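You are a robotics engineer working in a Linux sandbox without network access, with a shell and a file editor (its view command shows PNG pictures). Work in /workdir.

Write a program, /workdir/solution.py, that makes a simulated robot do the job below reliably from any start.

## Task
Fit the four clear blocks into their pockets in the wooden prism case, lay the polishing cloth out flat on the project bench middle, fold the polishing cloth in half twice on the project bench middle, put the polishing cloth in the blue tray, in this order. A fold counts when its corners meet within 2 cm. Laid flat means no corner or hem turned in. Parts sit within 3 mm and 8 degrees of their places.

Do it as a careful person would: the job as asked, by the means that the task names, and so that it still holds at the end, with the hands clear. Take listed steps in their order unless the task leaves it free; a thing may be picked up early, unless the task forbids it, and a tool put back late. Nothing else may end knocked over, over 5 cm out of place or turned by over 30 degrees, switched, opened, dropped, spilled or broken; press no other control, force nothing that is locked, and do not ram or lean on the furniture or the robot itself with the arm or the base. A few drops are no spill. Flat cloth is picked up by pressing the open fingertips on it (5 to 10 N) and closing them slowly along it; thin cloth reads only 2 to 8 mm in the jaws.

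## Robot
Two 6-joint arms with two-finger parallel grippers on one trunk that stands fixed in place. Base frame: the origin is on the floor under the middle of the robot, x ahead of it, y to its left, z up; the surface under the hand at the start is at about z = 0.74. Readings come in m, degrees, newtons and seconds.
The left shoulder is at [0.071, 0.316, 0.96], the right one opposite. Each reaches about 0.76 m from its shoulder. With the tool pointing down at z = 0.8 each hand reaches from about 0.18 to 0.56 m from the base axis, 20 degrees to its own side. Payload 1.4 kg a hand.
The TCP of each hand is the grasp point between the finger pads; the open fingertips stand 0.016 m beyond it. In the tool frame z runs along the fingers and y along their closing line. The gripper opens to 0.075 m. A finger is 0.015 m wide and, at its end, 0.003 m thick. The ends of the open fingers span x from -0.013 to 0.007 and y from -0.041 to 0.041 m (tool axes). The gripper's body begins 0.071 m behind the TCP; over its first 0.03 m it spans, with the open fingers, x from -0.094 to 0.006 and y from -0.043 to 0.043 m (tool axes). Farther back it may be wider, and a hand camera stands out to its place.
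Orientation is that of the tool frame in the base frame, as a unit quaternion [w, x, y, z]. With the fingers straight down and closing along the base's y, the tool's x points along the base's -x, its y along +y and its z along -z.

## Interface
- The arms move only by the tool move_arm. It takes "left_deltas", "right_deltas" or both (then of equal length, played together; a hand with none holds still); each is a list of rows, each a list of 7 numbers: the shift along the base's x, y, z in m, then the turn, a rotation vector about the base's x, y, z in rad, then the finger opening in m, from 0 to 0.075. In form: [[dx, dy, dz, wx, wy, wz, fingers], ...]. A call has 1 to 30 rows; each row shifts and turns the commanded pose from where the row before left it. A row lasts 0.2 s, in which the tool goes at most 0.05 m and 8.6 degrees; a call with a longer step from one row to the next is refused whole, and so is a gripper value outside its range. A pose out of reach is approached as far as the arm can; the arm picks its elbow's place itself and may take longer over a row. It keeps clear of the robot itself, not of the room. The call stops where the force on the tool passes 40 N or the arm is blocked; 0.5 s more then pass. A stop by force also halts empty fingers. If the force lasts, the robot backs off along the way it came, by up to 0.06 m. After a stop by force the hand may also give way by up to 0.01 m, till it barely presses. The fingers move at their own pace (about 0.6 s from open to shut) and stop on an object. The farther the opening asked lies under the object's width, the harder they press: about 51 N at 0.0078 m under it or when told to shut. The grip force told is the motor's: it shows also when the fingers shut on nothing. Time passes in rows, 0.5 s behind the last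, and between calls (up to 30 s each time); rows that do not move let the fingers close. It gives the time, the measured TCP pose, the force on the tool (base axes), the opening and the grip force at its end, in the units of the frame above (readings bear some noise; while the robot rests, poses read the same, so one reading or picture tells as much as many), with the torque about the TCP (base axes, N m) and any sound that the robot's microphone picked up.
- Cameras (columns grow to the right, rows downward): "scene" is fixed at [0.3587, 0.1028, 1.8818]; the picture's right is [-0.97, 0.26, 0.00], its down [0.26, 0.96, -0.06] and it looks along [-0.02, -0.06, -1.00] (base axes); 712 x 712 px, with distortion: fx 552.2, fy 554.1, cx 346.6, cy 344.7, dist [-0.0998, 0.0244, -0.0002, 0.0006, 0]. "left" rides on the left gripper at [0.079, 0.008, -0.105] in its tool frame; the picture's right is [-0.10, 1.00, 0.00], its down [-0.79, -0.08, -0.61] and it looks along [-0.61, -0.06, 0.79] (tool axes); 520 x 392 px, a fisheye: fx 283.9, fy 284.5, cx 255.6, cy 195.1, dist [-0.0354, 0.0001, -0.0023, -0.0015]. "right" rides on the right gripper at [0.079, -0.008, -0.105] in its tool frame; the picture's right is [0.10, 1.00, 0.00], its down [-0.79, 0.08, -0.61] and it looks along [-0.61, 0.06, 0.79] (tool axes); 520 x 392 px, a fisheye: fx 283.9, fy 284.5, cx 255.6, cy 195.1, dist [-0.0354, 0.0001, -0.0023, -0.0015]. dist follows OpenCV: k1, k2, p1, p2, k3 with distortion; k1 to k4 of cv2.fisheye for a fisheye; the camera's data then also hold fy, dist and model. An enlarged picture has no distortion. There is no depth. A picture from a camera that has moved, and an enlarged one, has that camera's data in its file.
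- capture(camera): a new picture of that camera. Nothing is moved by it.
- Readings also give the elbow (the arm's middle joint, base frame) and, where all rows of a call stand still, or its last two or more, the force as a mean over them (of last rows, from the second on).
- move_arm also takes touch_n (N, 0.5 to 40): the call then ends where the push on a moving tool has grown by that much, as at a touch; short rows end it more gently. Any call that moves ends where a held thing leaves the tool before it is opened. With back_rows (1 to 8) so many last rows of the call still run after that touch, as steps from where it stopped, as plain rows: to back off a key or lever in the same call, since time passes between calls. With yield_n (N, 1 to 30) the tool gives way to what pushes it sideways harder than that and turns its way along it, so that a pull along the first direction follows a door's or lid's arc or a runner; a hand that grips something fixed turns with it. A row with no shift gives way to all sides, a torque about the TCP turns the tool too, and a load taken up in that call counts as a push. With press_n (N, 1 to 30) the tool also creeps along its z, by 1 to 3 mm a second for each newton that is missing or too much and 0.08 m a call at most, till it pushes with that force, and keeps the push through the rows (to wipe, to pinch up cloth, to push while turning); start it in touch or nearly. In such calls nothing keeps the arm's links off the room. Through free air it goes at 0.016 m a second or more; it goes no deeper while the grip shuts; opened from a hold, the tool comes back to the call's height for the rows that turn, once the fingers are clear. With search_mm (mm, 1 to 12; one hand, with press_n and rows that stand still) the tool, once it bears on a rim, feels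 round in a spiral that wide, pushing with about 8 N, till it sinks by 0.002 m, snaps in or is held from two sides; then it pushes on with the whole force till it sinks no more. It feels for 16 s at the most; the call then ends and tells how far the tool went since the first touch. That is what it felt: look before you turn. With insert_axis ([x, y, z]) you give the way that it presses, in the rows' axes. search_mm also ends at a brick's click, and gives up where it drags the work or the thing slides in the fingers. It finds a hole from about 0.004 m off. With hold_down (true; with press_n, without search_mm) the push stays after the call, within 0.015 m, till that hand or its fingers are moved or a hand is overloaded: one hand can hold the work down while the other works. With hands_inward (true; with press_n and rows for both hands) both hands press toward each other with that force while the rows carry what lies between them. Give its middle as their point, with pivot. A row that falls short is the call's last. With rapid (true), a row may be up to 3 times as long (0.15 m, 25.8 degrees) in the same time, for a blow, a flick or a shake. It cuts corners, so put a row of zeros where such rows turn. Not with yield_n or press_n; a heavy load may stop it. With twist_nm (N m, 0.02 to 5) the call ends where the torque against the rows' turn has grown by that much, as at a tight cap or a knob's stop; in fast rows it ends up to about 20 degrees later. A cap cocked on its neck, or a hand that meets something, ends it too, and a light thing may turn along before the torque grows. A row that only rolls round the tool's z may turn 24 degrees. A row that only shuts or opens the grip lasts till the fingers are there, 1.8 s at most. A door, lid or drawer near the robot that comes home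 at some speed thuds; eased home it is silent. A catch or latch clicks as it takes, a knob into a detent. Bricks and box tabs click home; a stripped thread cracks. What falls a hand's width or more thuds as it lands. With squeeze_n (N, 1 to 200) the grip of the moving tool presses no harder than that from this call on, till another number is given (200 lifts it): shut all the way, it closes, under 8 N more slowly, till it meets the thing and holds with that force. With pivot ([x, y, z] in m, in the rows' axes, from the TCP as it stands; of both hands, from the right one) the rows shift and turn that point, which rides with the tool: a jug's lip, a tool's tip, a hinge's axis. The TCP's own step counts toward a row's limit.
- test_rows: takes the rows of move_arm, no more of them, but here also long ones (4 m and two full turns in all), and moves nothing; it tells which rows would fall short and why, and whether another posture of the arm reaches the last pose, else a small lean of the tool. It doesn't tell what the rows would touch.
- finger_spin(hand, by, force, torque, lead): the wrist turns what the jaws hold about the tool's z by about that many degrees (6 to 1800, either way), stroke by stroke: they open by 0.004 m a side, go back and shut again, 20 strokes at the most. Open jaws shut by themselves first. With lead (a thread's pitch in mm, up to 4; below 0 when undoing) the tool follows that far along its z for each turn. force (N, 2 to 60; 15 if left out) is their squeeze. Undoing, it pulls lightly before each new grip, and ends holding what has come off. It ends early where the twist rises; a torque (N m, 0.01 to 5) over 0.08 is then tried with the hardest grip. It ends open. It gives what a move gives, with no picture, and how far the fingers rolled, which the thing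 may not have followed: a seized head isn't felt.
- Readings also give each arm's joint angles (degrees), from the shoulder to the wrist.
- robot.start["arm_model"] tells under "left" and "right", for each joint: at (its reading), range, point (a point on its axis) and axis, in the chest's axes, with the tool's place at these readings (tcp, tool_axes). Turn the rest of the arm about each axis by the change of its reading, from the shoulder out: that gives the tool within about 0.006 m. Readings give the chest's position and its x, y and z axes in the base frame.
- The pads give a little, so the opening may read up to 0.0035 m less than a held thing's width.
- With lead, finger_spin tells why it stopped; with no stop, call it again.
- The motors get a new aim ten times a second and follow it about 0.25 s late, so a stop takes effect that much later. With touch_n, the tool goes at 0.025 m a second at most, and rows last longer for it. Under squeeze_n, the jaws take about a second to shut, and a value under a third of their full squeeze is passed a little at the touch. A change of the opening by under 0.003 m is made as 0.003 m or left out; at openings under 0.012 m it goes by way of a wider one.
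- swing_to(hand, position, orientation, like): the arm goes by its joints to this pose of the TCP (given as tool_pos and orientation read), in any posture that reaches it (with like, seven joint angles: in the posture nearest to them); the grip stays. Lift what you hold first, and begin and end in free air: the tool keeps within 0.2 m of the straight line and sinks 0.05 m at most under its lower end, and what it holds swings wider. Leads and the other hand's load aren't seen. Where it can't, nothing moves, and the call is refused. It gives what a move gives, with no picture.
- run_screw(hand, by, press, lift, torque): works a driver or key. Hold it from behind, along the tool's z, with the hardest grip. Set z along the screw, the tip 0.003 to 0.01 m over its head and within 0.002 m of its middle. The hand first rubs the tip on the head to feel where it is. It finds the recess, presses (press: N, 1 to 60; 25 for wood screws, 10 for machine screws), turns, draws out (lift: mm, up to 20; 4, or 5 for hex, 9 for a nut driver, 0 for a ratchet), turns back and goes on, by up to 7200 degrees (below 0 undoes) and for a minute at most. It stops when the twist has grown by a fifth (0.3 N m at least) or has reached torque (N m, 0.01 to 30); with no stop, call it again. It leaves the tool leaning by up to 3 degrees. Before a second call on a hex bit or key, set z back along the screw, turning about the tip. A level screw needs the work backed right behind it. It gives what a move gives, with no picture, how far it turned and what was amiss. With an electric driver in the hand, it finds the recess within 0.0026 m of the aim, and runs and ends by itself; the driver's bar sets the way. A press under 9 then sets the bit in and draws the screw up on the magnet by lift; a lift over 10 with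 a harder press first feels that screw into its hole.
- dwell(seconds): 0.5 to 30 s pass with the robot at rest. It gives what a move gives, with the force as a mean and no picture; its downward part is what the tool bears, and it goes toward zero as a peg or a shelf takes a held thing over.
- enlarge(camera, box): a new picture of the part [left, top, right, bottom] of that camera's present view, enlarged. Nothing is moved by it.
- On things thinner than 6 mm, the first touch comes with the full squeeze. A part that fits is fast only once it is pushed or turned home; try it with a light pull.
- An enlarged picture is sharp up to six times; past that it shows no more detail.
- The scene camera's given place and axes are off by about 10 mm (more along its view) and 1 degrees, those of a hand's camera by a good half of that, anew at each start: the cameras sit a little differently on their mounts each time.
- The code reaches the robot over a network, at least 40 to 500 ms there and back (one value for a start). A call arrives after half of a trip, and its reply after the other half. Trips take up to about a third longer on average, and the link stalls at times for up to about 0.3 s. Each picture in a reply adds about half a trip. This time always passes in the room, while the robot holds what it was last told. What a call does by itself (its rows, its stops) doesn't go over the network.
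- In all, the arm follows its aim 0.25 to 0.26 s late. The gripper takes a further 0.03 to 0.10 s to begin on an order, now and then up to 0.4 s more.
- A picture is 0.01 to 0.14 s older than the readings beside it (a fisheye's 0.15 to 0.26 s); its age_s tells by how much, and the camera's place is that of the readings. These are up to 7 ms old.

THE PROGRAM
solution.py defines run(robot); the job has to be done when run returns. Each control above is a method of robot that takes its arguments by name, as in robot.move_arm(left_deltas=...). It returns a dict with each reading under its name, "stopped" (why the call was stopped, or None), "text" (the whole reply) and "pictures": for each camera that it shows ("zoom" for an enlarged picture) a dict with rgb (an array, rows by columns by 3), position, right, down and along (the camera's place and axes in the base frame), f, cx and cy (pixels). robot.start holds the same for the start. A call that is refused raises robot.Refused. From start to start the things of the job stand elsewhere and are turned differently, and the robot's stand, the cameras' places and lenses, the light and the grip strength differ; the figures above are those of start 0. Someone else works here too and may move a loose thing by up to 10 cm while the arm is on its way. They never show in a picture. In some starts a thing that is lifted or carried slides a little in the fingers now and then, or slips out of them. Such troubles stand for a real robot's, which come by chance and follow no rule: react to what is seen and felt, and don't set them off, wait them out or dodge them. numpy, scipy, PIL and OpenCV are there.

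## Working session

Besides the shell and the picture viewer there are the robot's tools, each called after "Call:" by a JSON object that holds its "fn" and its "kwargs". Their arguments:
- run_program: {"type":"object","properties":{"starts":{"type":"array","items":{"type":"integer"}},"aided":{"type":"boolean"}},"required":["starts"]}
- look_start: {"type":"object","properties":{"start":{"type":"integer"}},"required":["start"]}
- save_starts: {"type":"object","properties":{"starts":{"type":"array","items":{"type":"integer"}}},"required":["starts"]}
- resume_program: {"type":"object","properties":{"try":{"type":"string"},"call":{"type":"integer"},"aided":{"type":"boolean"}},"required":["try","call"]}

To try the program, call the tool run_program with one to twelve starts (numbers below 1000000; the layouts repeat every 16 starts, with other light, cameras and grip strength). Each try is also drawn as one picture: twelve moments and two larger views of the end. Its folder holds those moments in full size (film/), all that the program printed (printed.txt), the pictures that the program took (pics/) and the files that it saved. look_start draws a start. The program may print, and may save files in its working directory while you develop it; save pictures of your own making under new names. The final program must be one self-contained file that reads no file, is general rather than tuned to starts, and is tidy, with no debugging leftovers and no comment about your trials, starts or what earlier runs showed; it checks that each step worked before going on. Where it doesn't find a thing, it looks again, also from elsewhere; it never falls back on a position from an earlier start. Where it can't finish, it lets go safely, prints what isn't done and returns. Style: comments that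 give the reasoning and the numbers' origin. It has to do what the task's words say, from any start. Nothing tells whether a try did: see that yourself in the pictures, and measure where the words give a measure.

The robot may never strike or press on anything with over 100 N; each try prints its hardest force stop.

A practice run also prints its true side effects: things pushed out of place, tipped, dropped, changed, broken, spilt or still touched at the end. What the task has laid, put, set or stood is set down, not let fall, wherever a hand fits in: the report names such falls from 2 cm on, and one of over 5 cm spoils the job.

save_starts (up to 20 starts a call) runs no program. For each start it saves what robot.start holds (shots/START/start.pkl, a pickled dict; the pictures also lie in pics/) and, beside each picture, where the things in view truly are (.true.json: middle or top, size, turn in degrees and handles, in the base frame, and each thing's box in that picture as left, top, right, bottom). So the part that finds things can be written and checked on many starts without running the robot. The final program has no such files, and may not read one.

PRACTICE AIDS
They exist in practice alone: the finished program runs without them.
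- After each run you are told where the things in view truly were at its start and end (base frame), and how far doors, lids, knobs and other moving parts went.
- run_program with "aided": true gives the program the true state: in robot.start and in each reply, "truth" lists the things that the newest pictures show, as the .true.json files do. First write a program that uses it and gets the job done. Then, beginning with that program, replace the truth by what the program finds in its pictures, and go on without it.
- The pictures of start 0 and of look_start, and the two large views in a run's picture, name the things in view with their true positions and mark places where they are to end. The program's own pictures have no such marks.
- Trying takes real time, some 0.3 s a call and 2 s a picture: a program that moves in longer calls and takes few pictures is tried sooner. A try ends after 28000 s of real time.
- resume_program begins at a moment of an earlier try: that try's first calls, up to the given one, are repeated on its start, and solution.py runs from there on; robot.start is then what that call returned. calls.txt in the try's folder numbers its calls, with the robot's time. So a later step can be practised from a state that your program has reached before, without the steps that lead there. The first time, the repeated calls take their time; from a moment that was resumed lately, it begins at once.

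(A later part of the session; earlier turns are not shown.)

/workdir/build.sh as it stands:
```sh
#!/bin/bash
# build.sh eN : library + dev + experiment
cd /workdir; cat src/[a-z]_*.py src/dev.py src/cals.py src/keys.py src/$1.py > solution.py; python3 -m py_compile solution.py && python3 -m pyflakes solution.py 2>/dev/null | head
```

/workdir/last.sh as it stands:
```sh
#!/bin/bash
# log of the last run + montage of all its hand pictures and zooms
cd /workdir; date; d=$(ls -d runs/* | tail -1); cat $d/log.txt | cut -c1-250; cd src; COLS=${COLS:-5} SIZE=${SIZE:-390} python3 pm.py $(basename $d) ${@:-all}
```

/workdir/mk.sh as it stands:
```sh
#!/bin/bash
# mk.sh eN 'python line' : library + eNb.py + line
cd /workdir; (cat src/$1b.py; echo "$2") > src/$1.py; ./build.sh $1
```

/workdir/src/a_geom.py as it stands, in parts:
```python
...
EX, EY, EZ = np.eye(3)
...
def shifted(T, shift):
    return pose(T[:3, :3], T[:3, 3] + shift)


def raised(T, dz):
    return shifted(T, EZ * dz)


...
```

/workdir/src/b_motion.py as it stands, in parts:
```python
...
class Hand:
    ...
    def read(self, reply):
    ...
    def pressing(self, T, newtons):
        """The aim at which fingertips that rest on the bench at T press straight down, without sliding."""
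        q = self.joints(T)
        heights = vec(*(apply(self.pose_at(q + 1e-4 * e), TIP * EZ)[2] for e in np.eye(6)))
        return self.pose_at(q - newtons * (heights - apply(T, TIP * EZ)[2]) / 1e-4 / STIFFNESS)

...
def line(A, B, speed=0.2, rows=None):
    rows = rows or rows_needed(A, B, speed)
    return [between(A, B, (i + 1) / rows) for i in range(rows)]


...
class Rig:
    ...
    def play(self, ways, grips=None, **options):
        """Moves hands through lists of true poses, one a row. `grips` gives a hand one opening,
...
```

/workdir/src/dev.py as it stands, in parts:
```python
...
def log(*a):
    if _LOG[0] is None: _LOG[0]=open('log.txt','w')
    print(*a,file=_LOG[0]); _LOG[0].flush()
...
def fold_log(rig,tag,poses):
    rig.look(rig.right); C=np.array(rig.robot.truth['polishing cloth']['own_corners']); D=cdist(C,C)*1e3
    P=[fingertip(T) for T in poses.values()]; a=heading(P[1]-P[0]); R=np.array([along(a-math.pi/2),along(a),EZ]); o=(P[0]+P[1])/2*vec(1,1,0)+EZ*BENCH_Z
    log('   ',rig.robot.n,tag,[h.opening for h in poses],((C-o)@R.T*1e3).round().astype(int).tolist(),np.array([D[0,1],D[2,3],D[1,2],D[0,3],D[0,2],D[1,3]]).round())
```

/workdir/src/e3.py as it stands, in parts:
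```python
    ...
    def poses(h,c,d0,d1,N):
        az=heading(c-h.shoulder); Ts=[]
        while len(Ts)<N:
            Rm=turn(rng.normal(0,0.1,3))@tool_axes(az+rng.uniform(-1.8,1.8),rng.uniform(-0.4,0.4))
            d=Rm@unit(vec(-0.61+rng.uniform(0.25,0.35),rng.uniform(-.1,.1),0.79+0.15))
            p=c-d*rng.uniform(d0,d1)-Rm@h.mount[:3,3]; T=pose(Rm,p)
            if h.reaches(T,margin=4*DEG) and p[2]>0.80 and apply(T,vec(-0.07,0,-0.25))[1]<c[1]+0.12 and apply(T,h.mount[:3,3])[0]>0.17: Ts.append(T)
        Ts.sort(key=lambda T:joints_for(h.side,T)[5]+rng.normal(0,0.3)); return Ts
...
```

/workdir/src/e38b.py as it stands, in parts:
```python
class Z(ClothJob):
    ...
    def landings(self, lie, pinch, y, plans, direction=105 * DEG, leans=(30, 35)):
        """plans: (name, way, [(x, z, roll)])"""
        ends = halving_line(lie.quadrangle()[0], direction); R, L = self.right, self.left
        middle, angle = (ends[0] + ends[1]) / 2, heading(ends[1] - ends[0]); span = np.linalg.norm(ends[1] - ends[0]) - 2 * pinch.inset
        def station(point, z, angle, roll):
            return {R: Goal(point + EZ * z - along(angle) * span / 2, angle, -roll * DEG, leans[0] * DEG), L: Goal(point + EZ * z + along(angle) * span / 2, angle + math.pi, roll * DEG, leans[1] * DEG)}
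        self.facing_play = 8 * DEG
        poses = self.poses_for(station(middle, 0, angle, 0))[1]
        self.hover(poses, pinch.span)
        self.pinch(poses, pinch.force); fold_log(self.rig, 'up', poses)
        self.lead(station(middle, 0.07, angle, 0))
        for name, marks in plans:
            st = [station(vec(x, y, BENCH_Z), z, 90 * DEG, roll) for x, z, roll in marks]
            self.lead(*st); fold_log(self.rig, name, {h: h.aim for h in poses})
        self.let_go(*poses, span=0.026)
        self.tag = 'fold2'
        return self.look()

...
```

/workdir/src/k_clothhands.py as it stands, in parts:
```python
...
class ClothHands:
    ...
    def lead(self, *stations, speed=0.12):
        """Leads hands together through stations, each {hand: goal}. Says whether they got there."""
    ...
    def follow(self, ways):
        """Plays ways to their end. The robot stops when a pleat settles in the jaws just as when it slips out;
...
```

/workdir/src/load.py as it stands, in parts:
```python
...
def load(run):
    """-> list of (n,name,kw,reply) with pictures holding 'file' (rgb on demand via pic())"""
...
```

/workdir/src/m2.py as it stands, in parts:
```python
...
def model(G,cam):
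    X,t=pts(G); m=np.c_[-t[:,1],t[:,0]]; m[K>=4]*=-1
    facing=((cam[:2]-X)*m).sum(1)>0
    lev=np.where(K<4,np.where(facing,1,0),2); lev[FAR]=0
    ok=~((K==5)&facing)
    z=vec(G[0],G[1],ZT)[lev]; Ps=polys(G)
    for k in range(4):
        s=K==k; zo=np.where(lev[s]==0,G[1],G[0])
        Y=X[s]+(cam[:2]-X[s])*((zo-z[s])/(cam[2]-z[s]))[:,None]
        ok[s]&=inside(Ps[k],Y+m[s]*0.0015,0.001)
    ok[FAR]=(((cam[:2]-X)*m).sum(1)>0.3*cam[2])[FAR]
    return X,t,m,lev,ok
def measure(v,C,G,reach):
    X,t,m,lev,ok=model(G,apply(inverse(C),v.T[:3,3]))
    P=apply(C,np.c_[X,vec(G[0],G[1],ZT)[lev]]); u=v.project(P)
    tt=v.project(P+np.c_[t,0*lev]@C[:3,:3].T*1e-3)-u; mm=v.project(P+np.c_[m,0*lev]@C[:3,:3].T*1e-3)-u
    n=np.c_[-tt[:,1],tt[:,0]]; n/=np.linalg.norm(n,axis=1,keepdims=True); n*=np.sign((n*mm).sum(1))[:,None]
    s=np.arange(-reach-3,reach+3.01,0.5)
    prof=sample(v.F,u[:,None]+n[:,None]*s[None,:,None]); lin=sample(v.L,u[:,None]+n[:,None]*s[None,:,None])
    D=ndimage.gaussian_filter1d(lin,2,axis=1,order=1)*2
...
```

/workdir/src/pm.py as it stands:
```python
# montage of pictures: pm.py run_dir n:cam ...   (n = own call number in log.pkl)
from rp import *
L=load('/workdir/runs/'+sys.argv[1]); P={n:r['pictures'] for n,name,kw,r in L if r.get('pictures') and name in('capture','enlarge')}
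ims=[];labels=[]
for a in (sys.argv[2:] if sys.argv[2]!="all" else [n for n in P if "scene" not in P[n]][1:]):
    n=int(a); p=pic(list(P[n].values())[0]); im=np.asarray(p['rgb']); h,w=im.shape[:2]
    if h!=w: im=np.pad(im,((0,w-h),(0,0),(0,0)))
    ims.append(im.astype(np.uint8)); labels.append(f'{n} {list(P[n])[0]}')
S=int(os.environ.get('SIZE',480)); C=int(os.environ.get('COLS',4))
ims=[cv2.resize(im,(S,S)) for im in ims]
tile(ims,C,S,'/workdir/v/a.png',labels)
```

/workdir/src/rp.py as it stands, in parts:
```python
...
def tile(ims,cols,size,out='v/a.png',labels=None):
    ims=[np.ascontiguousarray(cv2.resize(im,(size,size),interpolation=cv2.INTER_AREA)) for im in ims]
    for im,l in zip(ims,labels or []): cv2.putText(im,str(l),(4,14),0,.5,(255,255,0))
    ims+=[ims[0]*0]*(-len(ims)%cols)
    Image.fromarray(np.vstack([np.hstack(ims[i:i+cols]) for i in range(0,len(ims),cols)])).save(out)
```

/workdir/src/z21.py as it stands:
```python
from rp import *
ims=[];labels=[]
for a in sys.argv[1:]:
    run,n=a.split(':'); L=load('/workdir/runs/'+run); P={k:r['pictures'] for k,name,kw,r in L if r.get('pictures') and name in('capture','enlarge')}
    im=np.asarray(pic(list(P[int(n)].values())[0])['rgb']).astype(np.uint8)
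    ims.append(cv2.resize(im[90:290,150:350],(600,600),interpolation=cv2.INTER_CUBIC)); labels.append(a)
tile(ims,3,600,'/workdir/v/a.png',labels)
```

View /workdir/v/a.png

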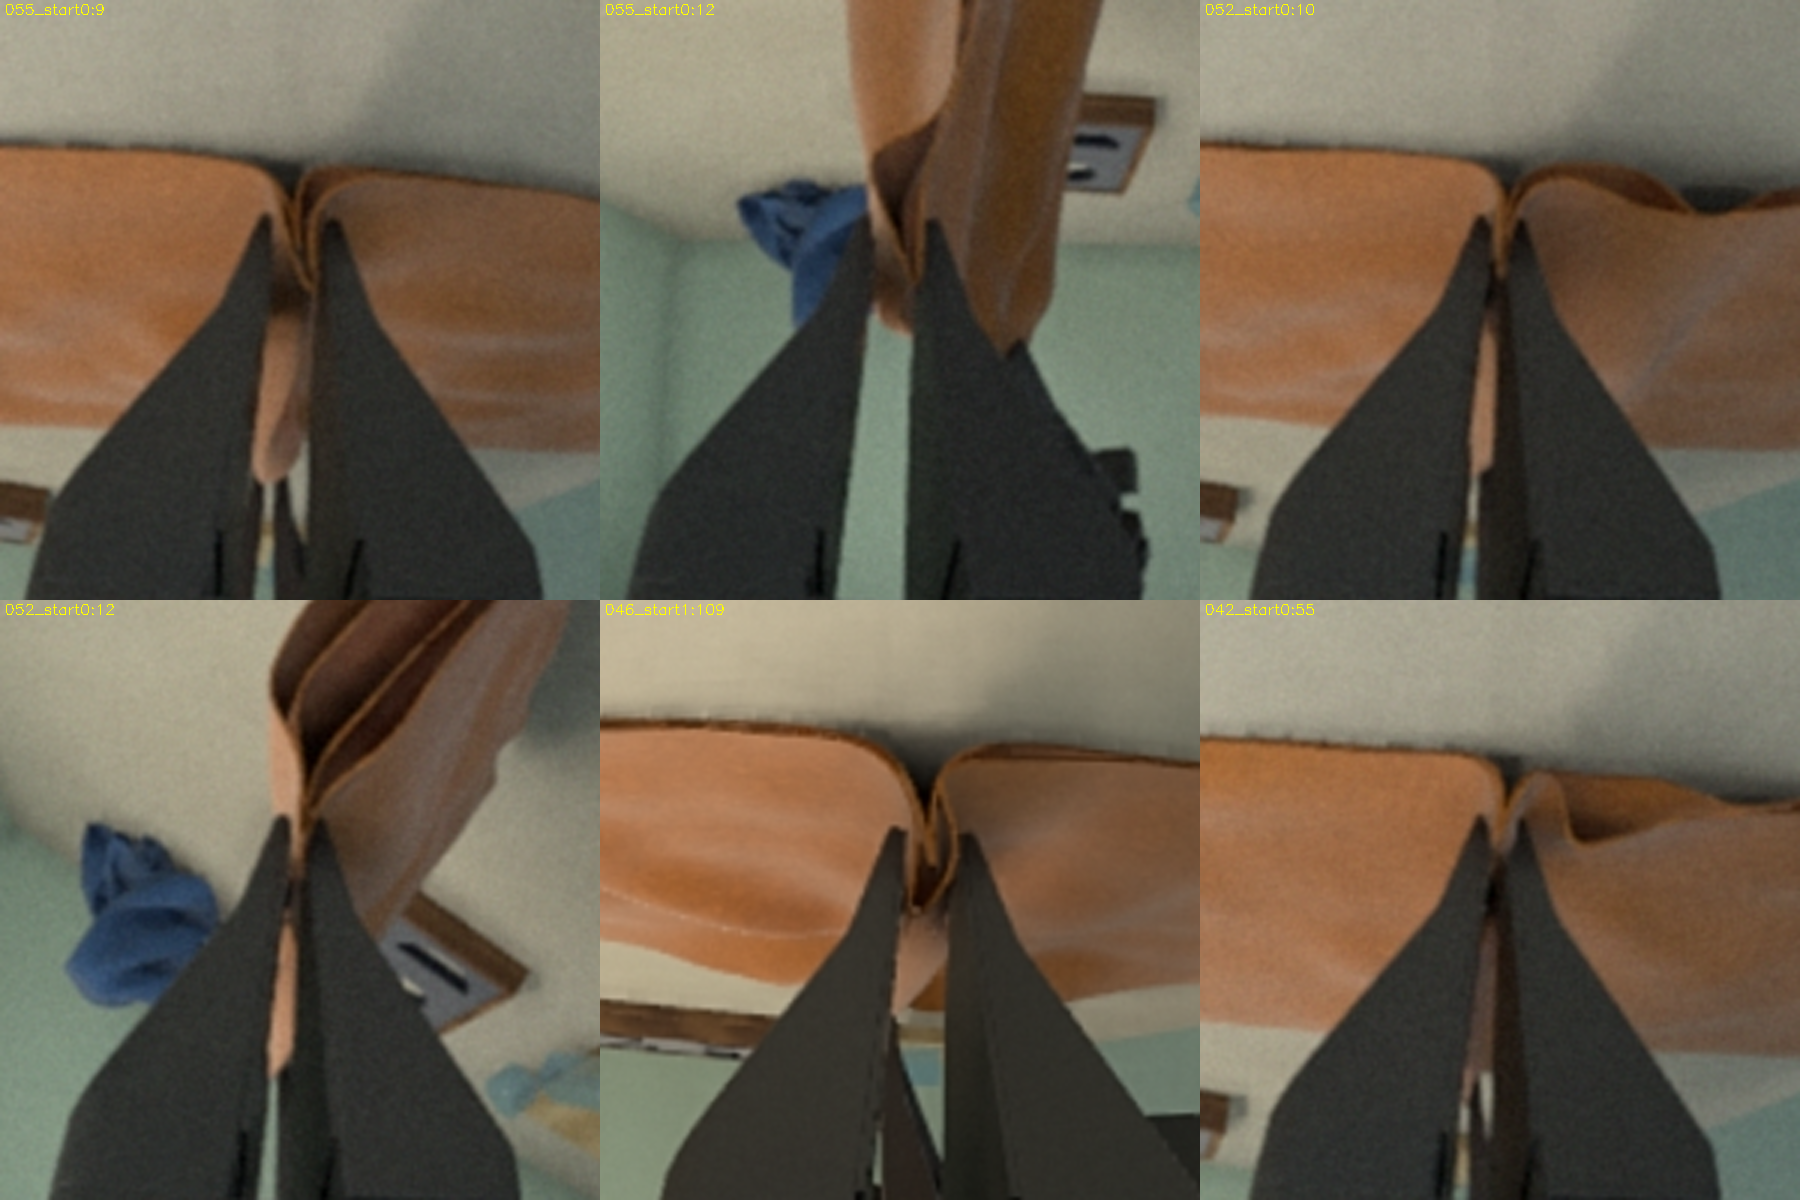

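```bash
cd /workdir
python3 - <<'EOF'
s=open('src/e38b.py').read()
s=s.replace("""        self.lead(station(middle, 0.07, angle, 0))
""","""        for k in range(4):
            jammed = [h for h in poses if h.opening > 0.005]
            if not jammed: break
            for h in jammed:
                T = shifted(poses[h], poses[h][:3, 1] * (0.004, -0.004, 0, 0)[k] + EZ * 0.003); wide = (0.018, 0.018, 0.026, 0.034)[k]
                way = line(h.aim, T, rows=2) + [h.pressing(T, 3)] * 9
                self.rig.play({h: way}, {h: np.r_[0, 0, 0, wide, wide, wide, np.linspace(wide, 0, 4)[1:], 0, 0]})
                log('  reshut', h.side, h.opening)
                self.follow({h: line(h.aim, T, rows=2) + [raised(poses[h], 0.012)]})
            fold_log(self.rig, 'up again', poses)
        if R.opening > 0.005: return
        self.lead(station(middle, 0.07, angle, 0))
""")
open('src/e38b.py','w').write(s)
EOF
./mk.sh e38 'ACT="""
def land(r0,r1,x1=0.33): return [(0.56,0.165,r0),(0.48,0.12,(r0+r1)/2),(x1+0.02,0.02,r1),(x1,0.008,r1)]
up=lambda r:[(0.46,0.17,r),(0.58,0.19,r)]
lie=job.landings(lie, Pinch(.017,.054,18,0,1), 0.03, [("hang0",[(0.5,0.19,0),(0.58,0.19,0)]),("down 0 0",land(0,0)),("hang0",up(0)),("down 0 40",land(0,40)),("hang40",up(40)),("down 40 45",land(40,45))])
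"""'
```

```text
(no output)
```

Call:
{"fn": "resume_program", "kwargs": {"try": "046_start0", "call": 103, "aided": true}}

```text
start 0: the program ran to its end; ended at 382 s after 32 calls; force stops 0; side effects: none; picture: runs/056_start0/film.png
truly, at the start (base frame, m): wooden prism case middle [0.608, 0.378, 0.75], turned 172.0 degrees; triangular prism middle [0.346, 0.395, 0.765], turned -70.0 degrees; half-round block middle [0.266, 0.523, 0.754], turned -86.0 degrees; oblong block middle [0.436, 0.367, 0.765], turned -126.0 degrees; round block middle [0.458, 0.475, 0.759], turned -96.0 degrees; polishing cloth middle [0.446, 0.063, 0.764], its own corners [[0.435, 0.18, 0.741], [0.477, 0.101, 0.741], [0.435, -0.082, 0.741], [0.411, 0.116, 0.776]], 17% lying open; cloth tray top [0.451, -0.242, 0.744], turned -96.0 degrees; prism board middle [0.369, 0.438, 0.746], turned -90.0 degrees; blue tray middle [0.451, -0.242, 0.752], turned -96.0 degrees
truly, at the end (base frame, m): wooden prism case middle [0.608, 0.378, 0.75], turned 172.0 degrees; triangular prism middle [0.346, 0.395, 0.765], turned -70.0 degrees; half-round block middle [0.266, 0.523, 0.754], turned -86.0 degrees; oblong block middle [0.436, 0.367, 0.765], turned -126.0 degrees; round block middle [0.458, 0.475, 0.759], turned -96.0 degrees; polishing cloth middle [0.392, 0.031, 0.744], its own corners [[0.451, -0.037, 0.741], [0.479, -0.035, 0.741], [0.489, -0.055, 0.742], [0.474, -0.055, 0.744]], 27% lying open; project bench middle top [0.49, 0.108, 0.74], turned -90.0 degrees; cloth tray top [0.452, -0.286, 0.744], turned -97.0 degrees; prism board middle [0.369, 0.438, 0.746], turned -90.0 degrees
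```

```bash
cd /workdir; COLS=5 SIZE=380 ./last.sh
```

```text
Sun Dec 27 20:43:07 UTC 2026
4 == turned share 0.50 quad [173. 349. 174. 353.] flaw 4 open 0.49 top 0.755 mid [ 0.453 -0.04 ] d01,23,12,03,02,13 [ 13.  10. 345. 341. 351. 335.] C [[-173, -26, 8], [-166, -29, -3], [174, 28, -2], [164, 28, -1]] 
offset [ 0.0086 -0.0002  0.    ]
   miss [ 0.2  0.6 -1.3  0.1 -0.   0. ]
   miss [-3.9  0.8 -1.7  0.   0.2  0.1]
   7 right shut [ 0.9 -1.3  0.2 -0.9 -0.5 -0.5] F [ 0.06 -0.07 21.  ] 0.0023 51.1 [99. 30.]
   7 left shut [-4.8  3.2 -2.9  1.4  0.8  0.6] F [-0.8   1.15 21.45] 0.0074 32.9 [-81.  35.]
   up [0.0023, 0.0023]
    9 up [0.0023, 0.0023] [[-155, -85, 11], [-151, -87, 1], [138, -101, 2], [132, -95, 3]] [ 11.   8. 290. 287. 294. 284.]
    12 hang0 [0.0022, 0.0023] [[-31, -76, 37], [-7, -77, 40], [28, -89, 31], [22, -91, 46]] [24. 16. 38. 56. 61. 33.]
    14 down 0 0 [0.0022, 0.0023] [[114, -68, 2], [142, -65, 0], [158, -88, 1], [144, -87, 3]] [28. 14. 28. 36. 48. 22.]
    16 hang0 [0.0022, 0.0023] [[-37, -63, 41], [-16, -68, 37], [24, -79, 29], [14, -85, 47]] [22. 21. 42. 56. 64. 36.]
    18 down 0 40 [0.0022, 0.0023] [[120, -66, 1], [145, -62, 1], [159, -83, 1], [145, -80, 2]] [25. 14. 25. 29. 43. 18.]
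    20 hang40 [0.0022, 0.0023] [[-22, -73, 32], [-6, -72, 27], [27, -84, 27], [21, -88, 44]] [17. 18. 35. 47. 50. 36.]
    22 down 40 45 [0.0022, 0.0023] [[121, -66, 1], [148, -65, 1], [157, -85, 1], [143, -85, 2]] [27. 14. 22. 29. 41. 21.]
28 == fold2 share 0.27 quad [175. 178. 193. 182.] flaw 20 open 0.27 top 0.757 mid [ 0.473 -0.046] d01,23,12,03,02,13 [28. 15. 22. 29. 42. 21.] C [[-22, 8, -1], [6, 10, -1], [16, -10, 0], [1, -10, 2]] 
end 28 444.89415311813354
```

View /workdir/v/a.png

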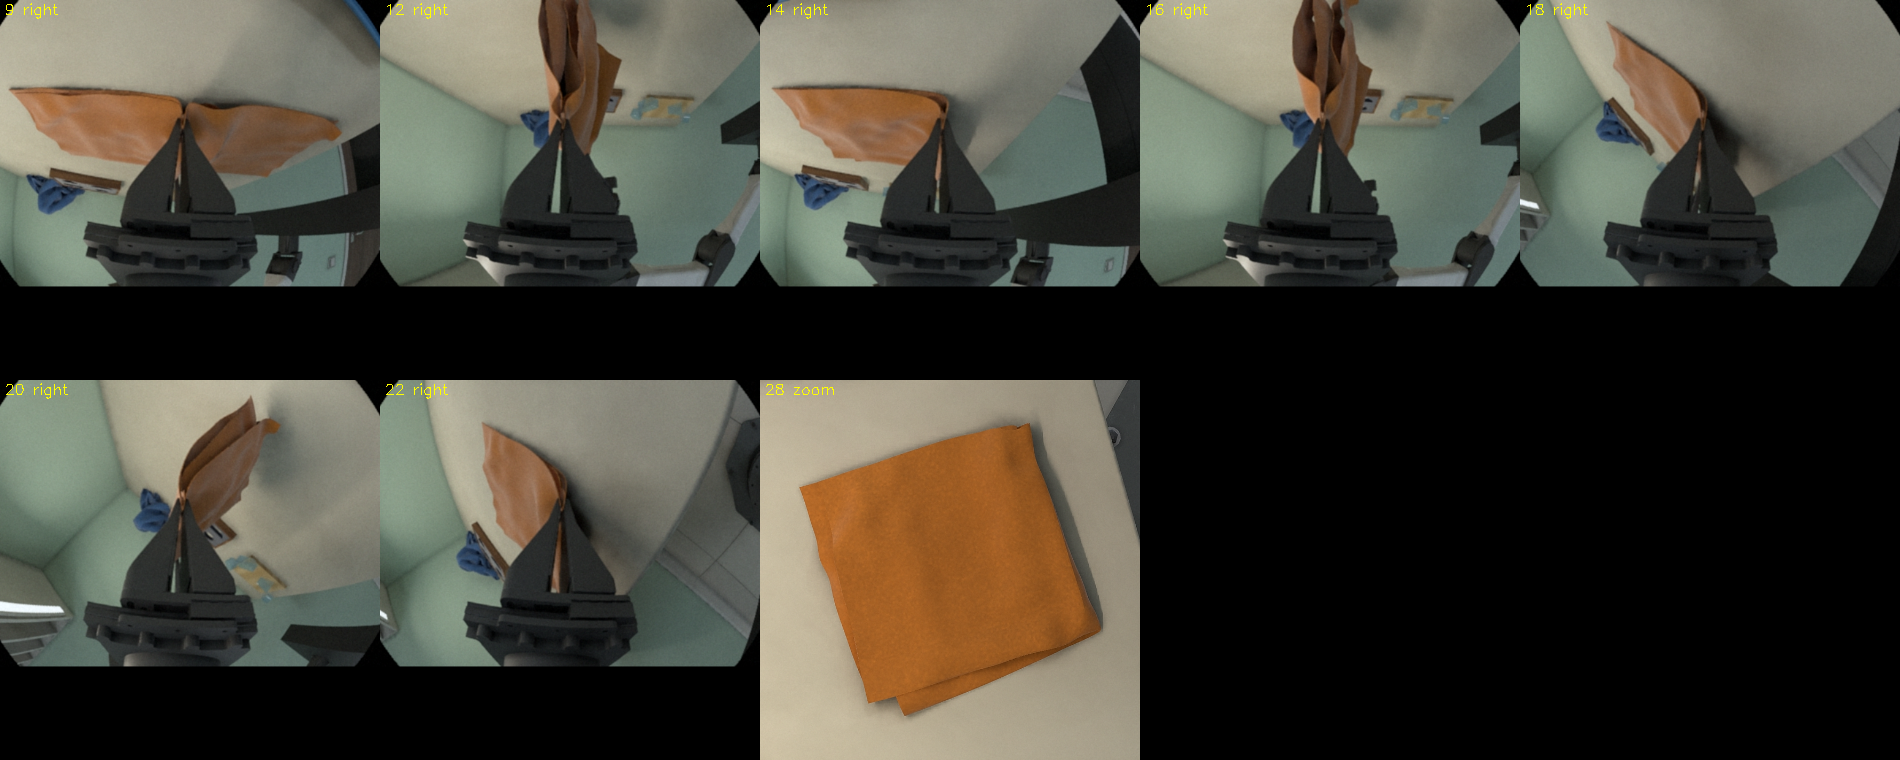

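```bash
cd /workdir
for r in 020 022 023 025 026 030 031 033 034; do for d in runs/${r}_*; do echo "## $d"; grep -vE "miss|find" $d/log.txt | tail -9 | cut -c1-230; done; done
```

```text
## runs/020_start0
21 fold1 open 0.5 share 0.52 top 0.756 corners [ 0.647  0.081  0.741  0.642  0.085  0.741  0.324 -0.062  0.741  0.329 -0.072  0.743] sides [0.3529 0.0064 0.3503 0.0114] diag [0.3532 0.3502]
rect [0.4611 0.0816 0.74  ] 115.27345657348633 0.35645249485969543 0.17930546402931213
strain [(np.float64(5.8), 0), (np.float64(1.2), 3.141592653589793)]
   25 right shut [-0.7  0.6  2.  -0.5 -0.2 -0.1] F [-0.65 -0.79 12.02] 0.0034 [115.  28.]
   25 left shut [-2.6  1.4 -2.3  0.6  0.5  0.5] F [-0.86  1.   12.46] 0.0024 [-65.  35.]
   up [0.0034, 0.0023]
hang 0.0023 0.0033
37 fold2 open 0.26 share 0.27 top 0.769 corners [ 0.484 -0.008  0.746  0.496  0.004  0.746  0.491  0.005  0.744  0.469 -0.015  0.741] sides [0.0173 0.017  0.0055 0.0299] diag [0.0149 0.0334]
end 37 368.42837381362915
## runs/022_start0
4 fold1 open 0.5 share 0.52 top 0.756 corners [ 0.647  0.081  0.741  0.642  0.085  0.741  0.324 -0.062  0.741  0.329 -0.072  0.743] sides [0.3529 0.0064 0.3503 0.0114] diag [0.3532 0.3502]
rect [0.4611 0.0816 0.74  ] 115.27345657348633 0.35645249485969543 0.17930546402931213
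strain [(np.float64(5.8), 0), (np.float64(1.2), 3.141592653589793)]
   8 right shut [ 1.4  0.7  3.1  0.4 -0.2 -0.3] F [-0.16 -0.36 12.17] 0.008 [115.  28.]
   8 left shut [ 0.5  0.6 -0.8  0.3 -0.1  0.5] F [-0.53  0.64 11.48] 0.0064 [-65.  35.]
   up [0.0028, 0.002]
hang 0.002 0.0027
20 fold2 open 0.26 share 0.27 top 0.757 corners [ 0.491 -0.012  0.747  0.49  -0.006  0.746  0.486 -0.008  0.746  0.465 -0.025  0.741] sides [0.0297 0.0062 0.0045 0.0275] diag [0.0065 0.0318]
end 20 177.77576637268066
## runs/023_start0
   up [0.0028, 0.0021]
hang 0.0021 0.0028
    [0.6276 0.0026 0.9019] [ 0.653 -0.012  0.757  0.651  0.008  0.751  0.65   0.001  0.752  0.627 -0.021  0.768]
    [ 0.5749 -0.0018  0.8678] [ 0.639 -0.019  0.741  0.641  0.     0.741  0.629 -0.007  0.751  0.572 -0.016  0.741]
    [ 0.5038 -0.0047  0.8498] [ 0.588 -0.015  0.75   0.59   0.     0.747  0.575 -0.003  0.753  0.555 -0.028  0.741]
    [ 0.4257 -0.0001  0.8067] [ 0.549 -0.006  0.752  0.552  0.007  0.748  0.538  0.003  0.753  0.518 -0.021  0.741]
    [ 0.3387 -0.0012  0.7509] [ 0.489 -0.003  0.749  0.491  0.006  0.747  0.489 -0.001  0.747  0.47  -0.019  0.741]
25 fold2 open 0.25 share 0.26 top 0.761 corners [ 0.489 -0.004  0.748  0.491  0.005  0.747  0.489 -0.001  0.747  0.47  -0.019  0.741] sides [0.0252 0.0093 0.0063 0.0269] diag [0.0032 0.0324]
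end 25 255.99852633476257
## runs/025_start0
   9 left shut [-3.3  1.9 -2.4  1.   0.5 -0. ] F [-0.52  0.12 11.99] 0.0065 0.4 [-65.  37.]
   up [0.0078, 0.0064]
grasp [0.3, 0.0]
    11 up op [0.0064, 0.0078] C [ 0.626  0.081  0.741  0.622  0.084  0.741  0.347 -0.055  0.741  0.358 -0.063  0.741] 0-1 [ 4. -3.  0.] 3-2 [11. -8.  0.]
grasp [0.3, 0.2]
    14 hang op [0.0064, 0.0079] C [0.526 0.014 0.749 0.499 0.066 0.746 0.419 0.037 0.741 0.482 0.002 0.761] 0-1 [ 27. -52.   3.] 3-2 [ 63. -35.  20.]
    17 laid op [0.0064, 0.0079] C [ 0.495 -0.02   0.741  0.549  0.132  0.744  0.459  0.099  0.741  0.454 -0.018  0.741] 0-1 [ -54. -152.   -3.] 3-2 [  -5. -117.    0.]
23 fold2 open 0.34 share 0.35 top 0.77 corners [ 0.494 -0.022  0.741  0.55   0.133  0.744  0.459  0.099  0.741  0.454 -0.019  0.741] sides [0.0401 0.1648 0.0972 0.1181] diag [0.126  0.1798]
end 23 172.1068937778473
## runs/026_start0
   8 left shut [-3.3  1.7 -2.4  0.6  0.9  0.5] F [-1.13  0.85 12.66] 0.0024 15.3 [-65.  37.]
   up [0.0028, 0.0024]
grasp [15.0, 9.5]
    10 up op [0.0024, 0.0028] C [ 0.626  0.081  0.741  0.621  0.084  0.741  0.344 -0.052  0.741  0.351 -0.06   0.741] 0-1 [ 5. -3.  0.] 3-2 [ 7. -8.  0.]
grasp [15.2, 10.3]
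    13 hang op [0.0024, 0.0028] C [0.498 0.017 0.744 0.488 0.024 0.742 0.478 0.03  0.744 0.475 0.001 0.765] 0-1 [10. -7.  2.] 3-2 [ -3. -29.  21.]
    16 laid op [0.0024, 0.0029] C [ 0.495 -0.023  0.741  0.494 -0.016  0.741  0.486 -0.004  0.741  0.465 -0.023  0.741] 0-1 [ 1. -7.  0.] 3-2 [-21. -19.   0.]
22 fold2 open 0.27 share 0.27 top 0.757 corners [ 0.495 -0.023  0.741  0.494 -0.016  0.741  0.486 -0.004  0.741  0.465 -0.023  0.741] sides [0.03   0.0071 0.0144 0.0283] diag [0.021  0.0298]
end 22 205.0851480960846
## runs/030_start0
   8 left shut [-2.1  1.7 -1.8  0.5  0.5  0.4] F [-0.81  0.41  5.92] 0.0016 45.1 [-65.  33.]
   up [0.0025, 0.0016]
grasp [45.1, 47.0]
    10 up op [0.0016, 0.0025] C [ 0.626  0.087  0.741  0.623  0.09   0.741  0.348 -0.058  0.741  0.362 -0.065  0.741] 0-1 [ 3. -3.  0.] 3-2 [14. -7.  0.]
grasp [45.3, 47.8]
    13 hang op [0.0016, 0.0025] C [ 0.5    0.025  0.755  0.501  0.025  0.748  0.504  0.016  0.751  0.489 -0.016  0.768] 0-1 [-1.  0.  7.] 3-2 [-15. -32.  17.]
    16 laid op [0.0016, 0.0025] C [ 0.489 -0.003  0.746  0.492 -0.004  0.744  0.487 -0.016  0.75   0.465 -0.035  0.741] 0-1 [-3.  1.  2.] 3-2 [-22. -19.  -9.]
22 fold2 open 0.27 share 0.27 top 0.77 corners [ 0.489 -0.002  0.745  0.492 -0.004  0.744  0.488 -0.015  0.75   0.466 -0.035  0.741] sides [0.0404 0.0037 0.0132 0.0311] diag [0.014  0.0406]
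end 22 117.8033516407013
## runs/031_start0
    10 hang op [0.0019, 0.0018] C [ 0.489  0.262  0.765  0.484  0.262  0.774  0.428 -0.067  0.773  0.466 -0.083  0.776] 0-1 [ 5.  0. -9.] 3-2 [ 38. -16.   3.]
18 fold1 open 0.5 share 0.52 top 0.764 corners [0.539 0.267 0.742 0.535 0.274 0.744 0.239 0.092 0.752 0.24  0.076 0.74 ] sides [0.3548 0.0083 0.3476 0.02  ] diag [0.3475 0.3553]
rect [0.4346 0.1184 0.74  ] 121.95435905456542 0.35712188482284546 0.17913638055324554
   22 right shut [ 0.6  0.1  3.1 -0.  -0.2 -0.2] F [-0.75 -1.03  7.55] 0.0026 32.9 [117.  38.]
   22 left shut [-2.8  1.5 -2.1  0.5  0.6  0.2] F [-0.41  0.37  7.33] 0.0019 35.6 [-58.  33.]
   up [0.0026, 0.0019]
    25 hang op [0.0019, 0.0026] C [0.448 0.154 0.741 0.392 0.18  0.76  0.36  0.162 0.768 0.395 0.129 0.741] 0-1 [ 56. -26. -19.] 3-2 [ 35. -33. -27.]
32 fold2 open 0.29 share 0.3 top 0.771 corners [0.519 0.078 0.747 0.483 0.143 0.742 0.452 0.144 0.745 0.501 0.086 0.741] sides [0.0206 0.0745 0.0312 0.076 ] diag [0.0941 0.0598]
end 32 291.1405222415924
## runs/033_start0
   20 right shut [-5.4 -1.   2.1 -0.6  0.9 -0.4] F [-0.06 -0.39 11.61] 0.0079 23.7 [-12.  10.]
   up [0.0024]
    22 up op [0.0401, 0.0024] C [ -0.   2.   2.  -7.   8.   1.  -2.   6.   2.  10. -15.  -5.] max 29.2 [0.5693 0.0823 0.746 ]
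    24 lifted op [0.0401, 0.0024] C [ -1.   2.   2.  -7.   7.   0.  -2.   5.   2.  10. -15.  -5.] max 28.9 [0.5635 0.0247 0.7458]
    26 over op [0.0401, 0.0024] C [  1.   2.   2.  -8.   6.   0.  -2.   5.   1.  10. -12.  -4.] max 26.5 [ 0.5523 -0.0315  0.7448]
    28 laid op [0.0401, 0.0024] C [-1. -1.  2. -7.  2.  0.  1. -2.  2.  7.  1. -4.] max 14.6 [ 0.535  -0.1935  0.749 ]
33 tray open 0.26 share 0.27 top 0.758 corners [ 0.535 -0.191  0.751  0.529 -0.189  0.749  0.536 -0.192  0.751  0.543 -0.19   0.745] sides [0.01   0.0066 0.0079 0.0094] diag [0.0014 0.0146]
    34 tray op [0.0401, 0.0404] C [-1. -1.  2. -7.  2.  0.  0. -2.  2.  7.  1. -4.] max 14.6 [ 0.5358 -0.1905  0.749 ]
end 34 163.8978352546692
## runs/034_start0
   37 right shut [ 0.1  4.1  1.1  0.6 -0.3 -0.2] F [-0.89 -0.08 11.08] 0.003 9.9 [-30.  10.]
   up [0.0026]
    39 up op [0.0401, 0.0026] C [ -2.  -7.   2.  -4.  14.   1.   1.  10.   3.   5. -17.  -5.] max 32.6 [0.4915 0.087  0.7463]
    41 lifted op [0.0401, 0.0026] C [  1.   1.   3.  -1.  18.  -2.   4.  10.   1.  -4. -28.  -3.] max 46.1 [0.464  0.0272 0.7438]
    43 over op [0.0401, 0.0026] C [  1.   0.   3.  -1.  18.  -2.   4.   9.   1.  -5. -27.  -3.] max 45.2 [ 0.4398 -0.017   0.7438]
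    45 laid op [0.0401, 0.0026] C [ -1.  -4.   2.  -1.  17.   0.   2.  10.   3.  -1. -24.  -5.] max 41.3 [ 0.4398 -0.0173  0.746 ]
50 end open 0.21 share 0.21 top 0.778 corners [ 0.443 -0.014  0.748  0.443  0.006  0.746  0.446  0.     0.749  0.443 -0.034  0.741] sides [0.0212 0.0201 0.0073 0.0351] diag [0.0144 0.0403]
    51 end op [0.0401, 0.0395] C [ -1.  -3.   2.  -1.  16.   0.   2.  10.   3.  -1. -24.  -5.] max 40.3 [ 0.4438 -0.0105  0.746 ]
end 51 301.36322045326233
```

```bash
cd /workdir/src; cat > z22.py <<'EOF'
from rp import *
ims=[];labels=[]
for a in sys.argv[1:]:
    run,n,x0,y0,w=a.split(':'); L=load('/workdir/runs/'+run); P={k:r['pictures'] for k,name,kw,r in L if r.get('pictures') and name in('capture','enlarge')}
    im=np.asarray(pic(list(P[int(n)].values())[0])['rgb']).astype(np.uint8); x0,y0,w=int(x0),int(y0),int(w)
    ims.append(cv2.resize(im[y0:y0+w,x0:x0+w],(640,640),interpolation=cv2.INTER_CUBIC)); labels.append(a)
tile(ims,3,640,'/workdir/v/a.png',labels)
EOF
python3 z22.py 056_start0:9:150:70:200 056_start0:12:150:0:200 056_start0:14:130:70:200
```

```text
(no output)
```

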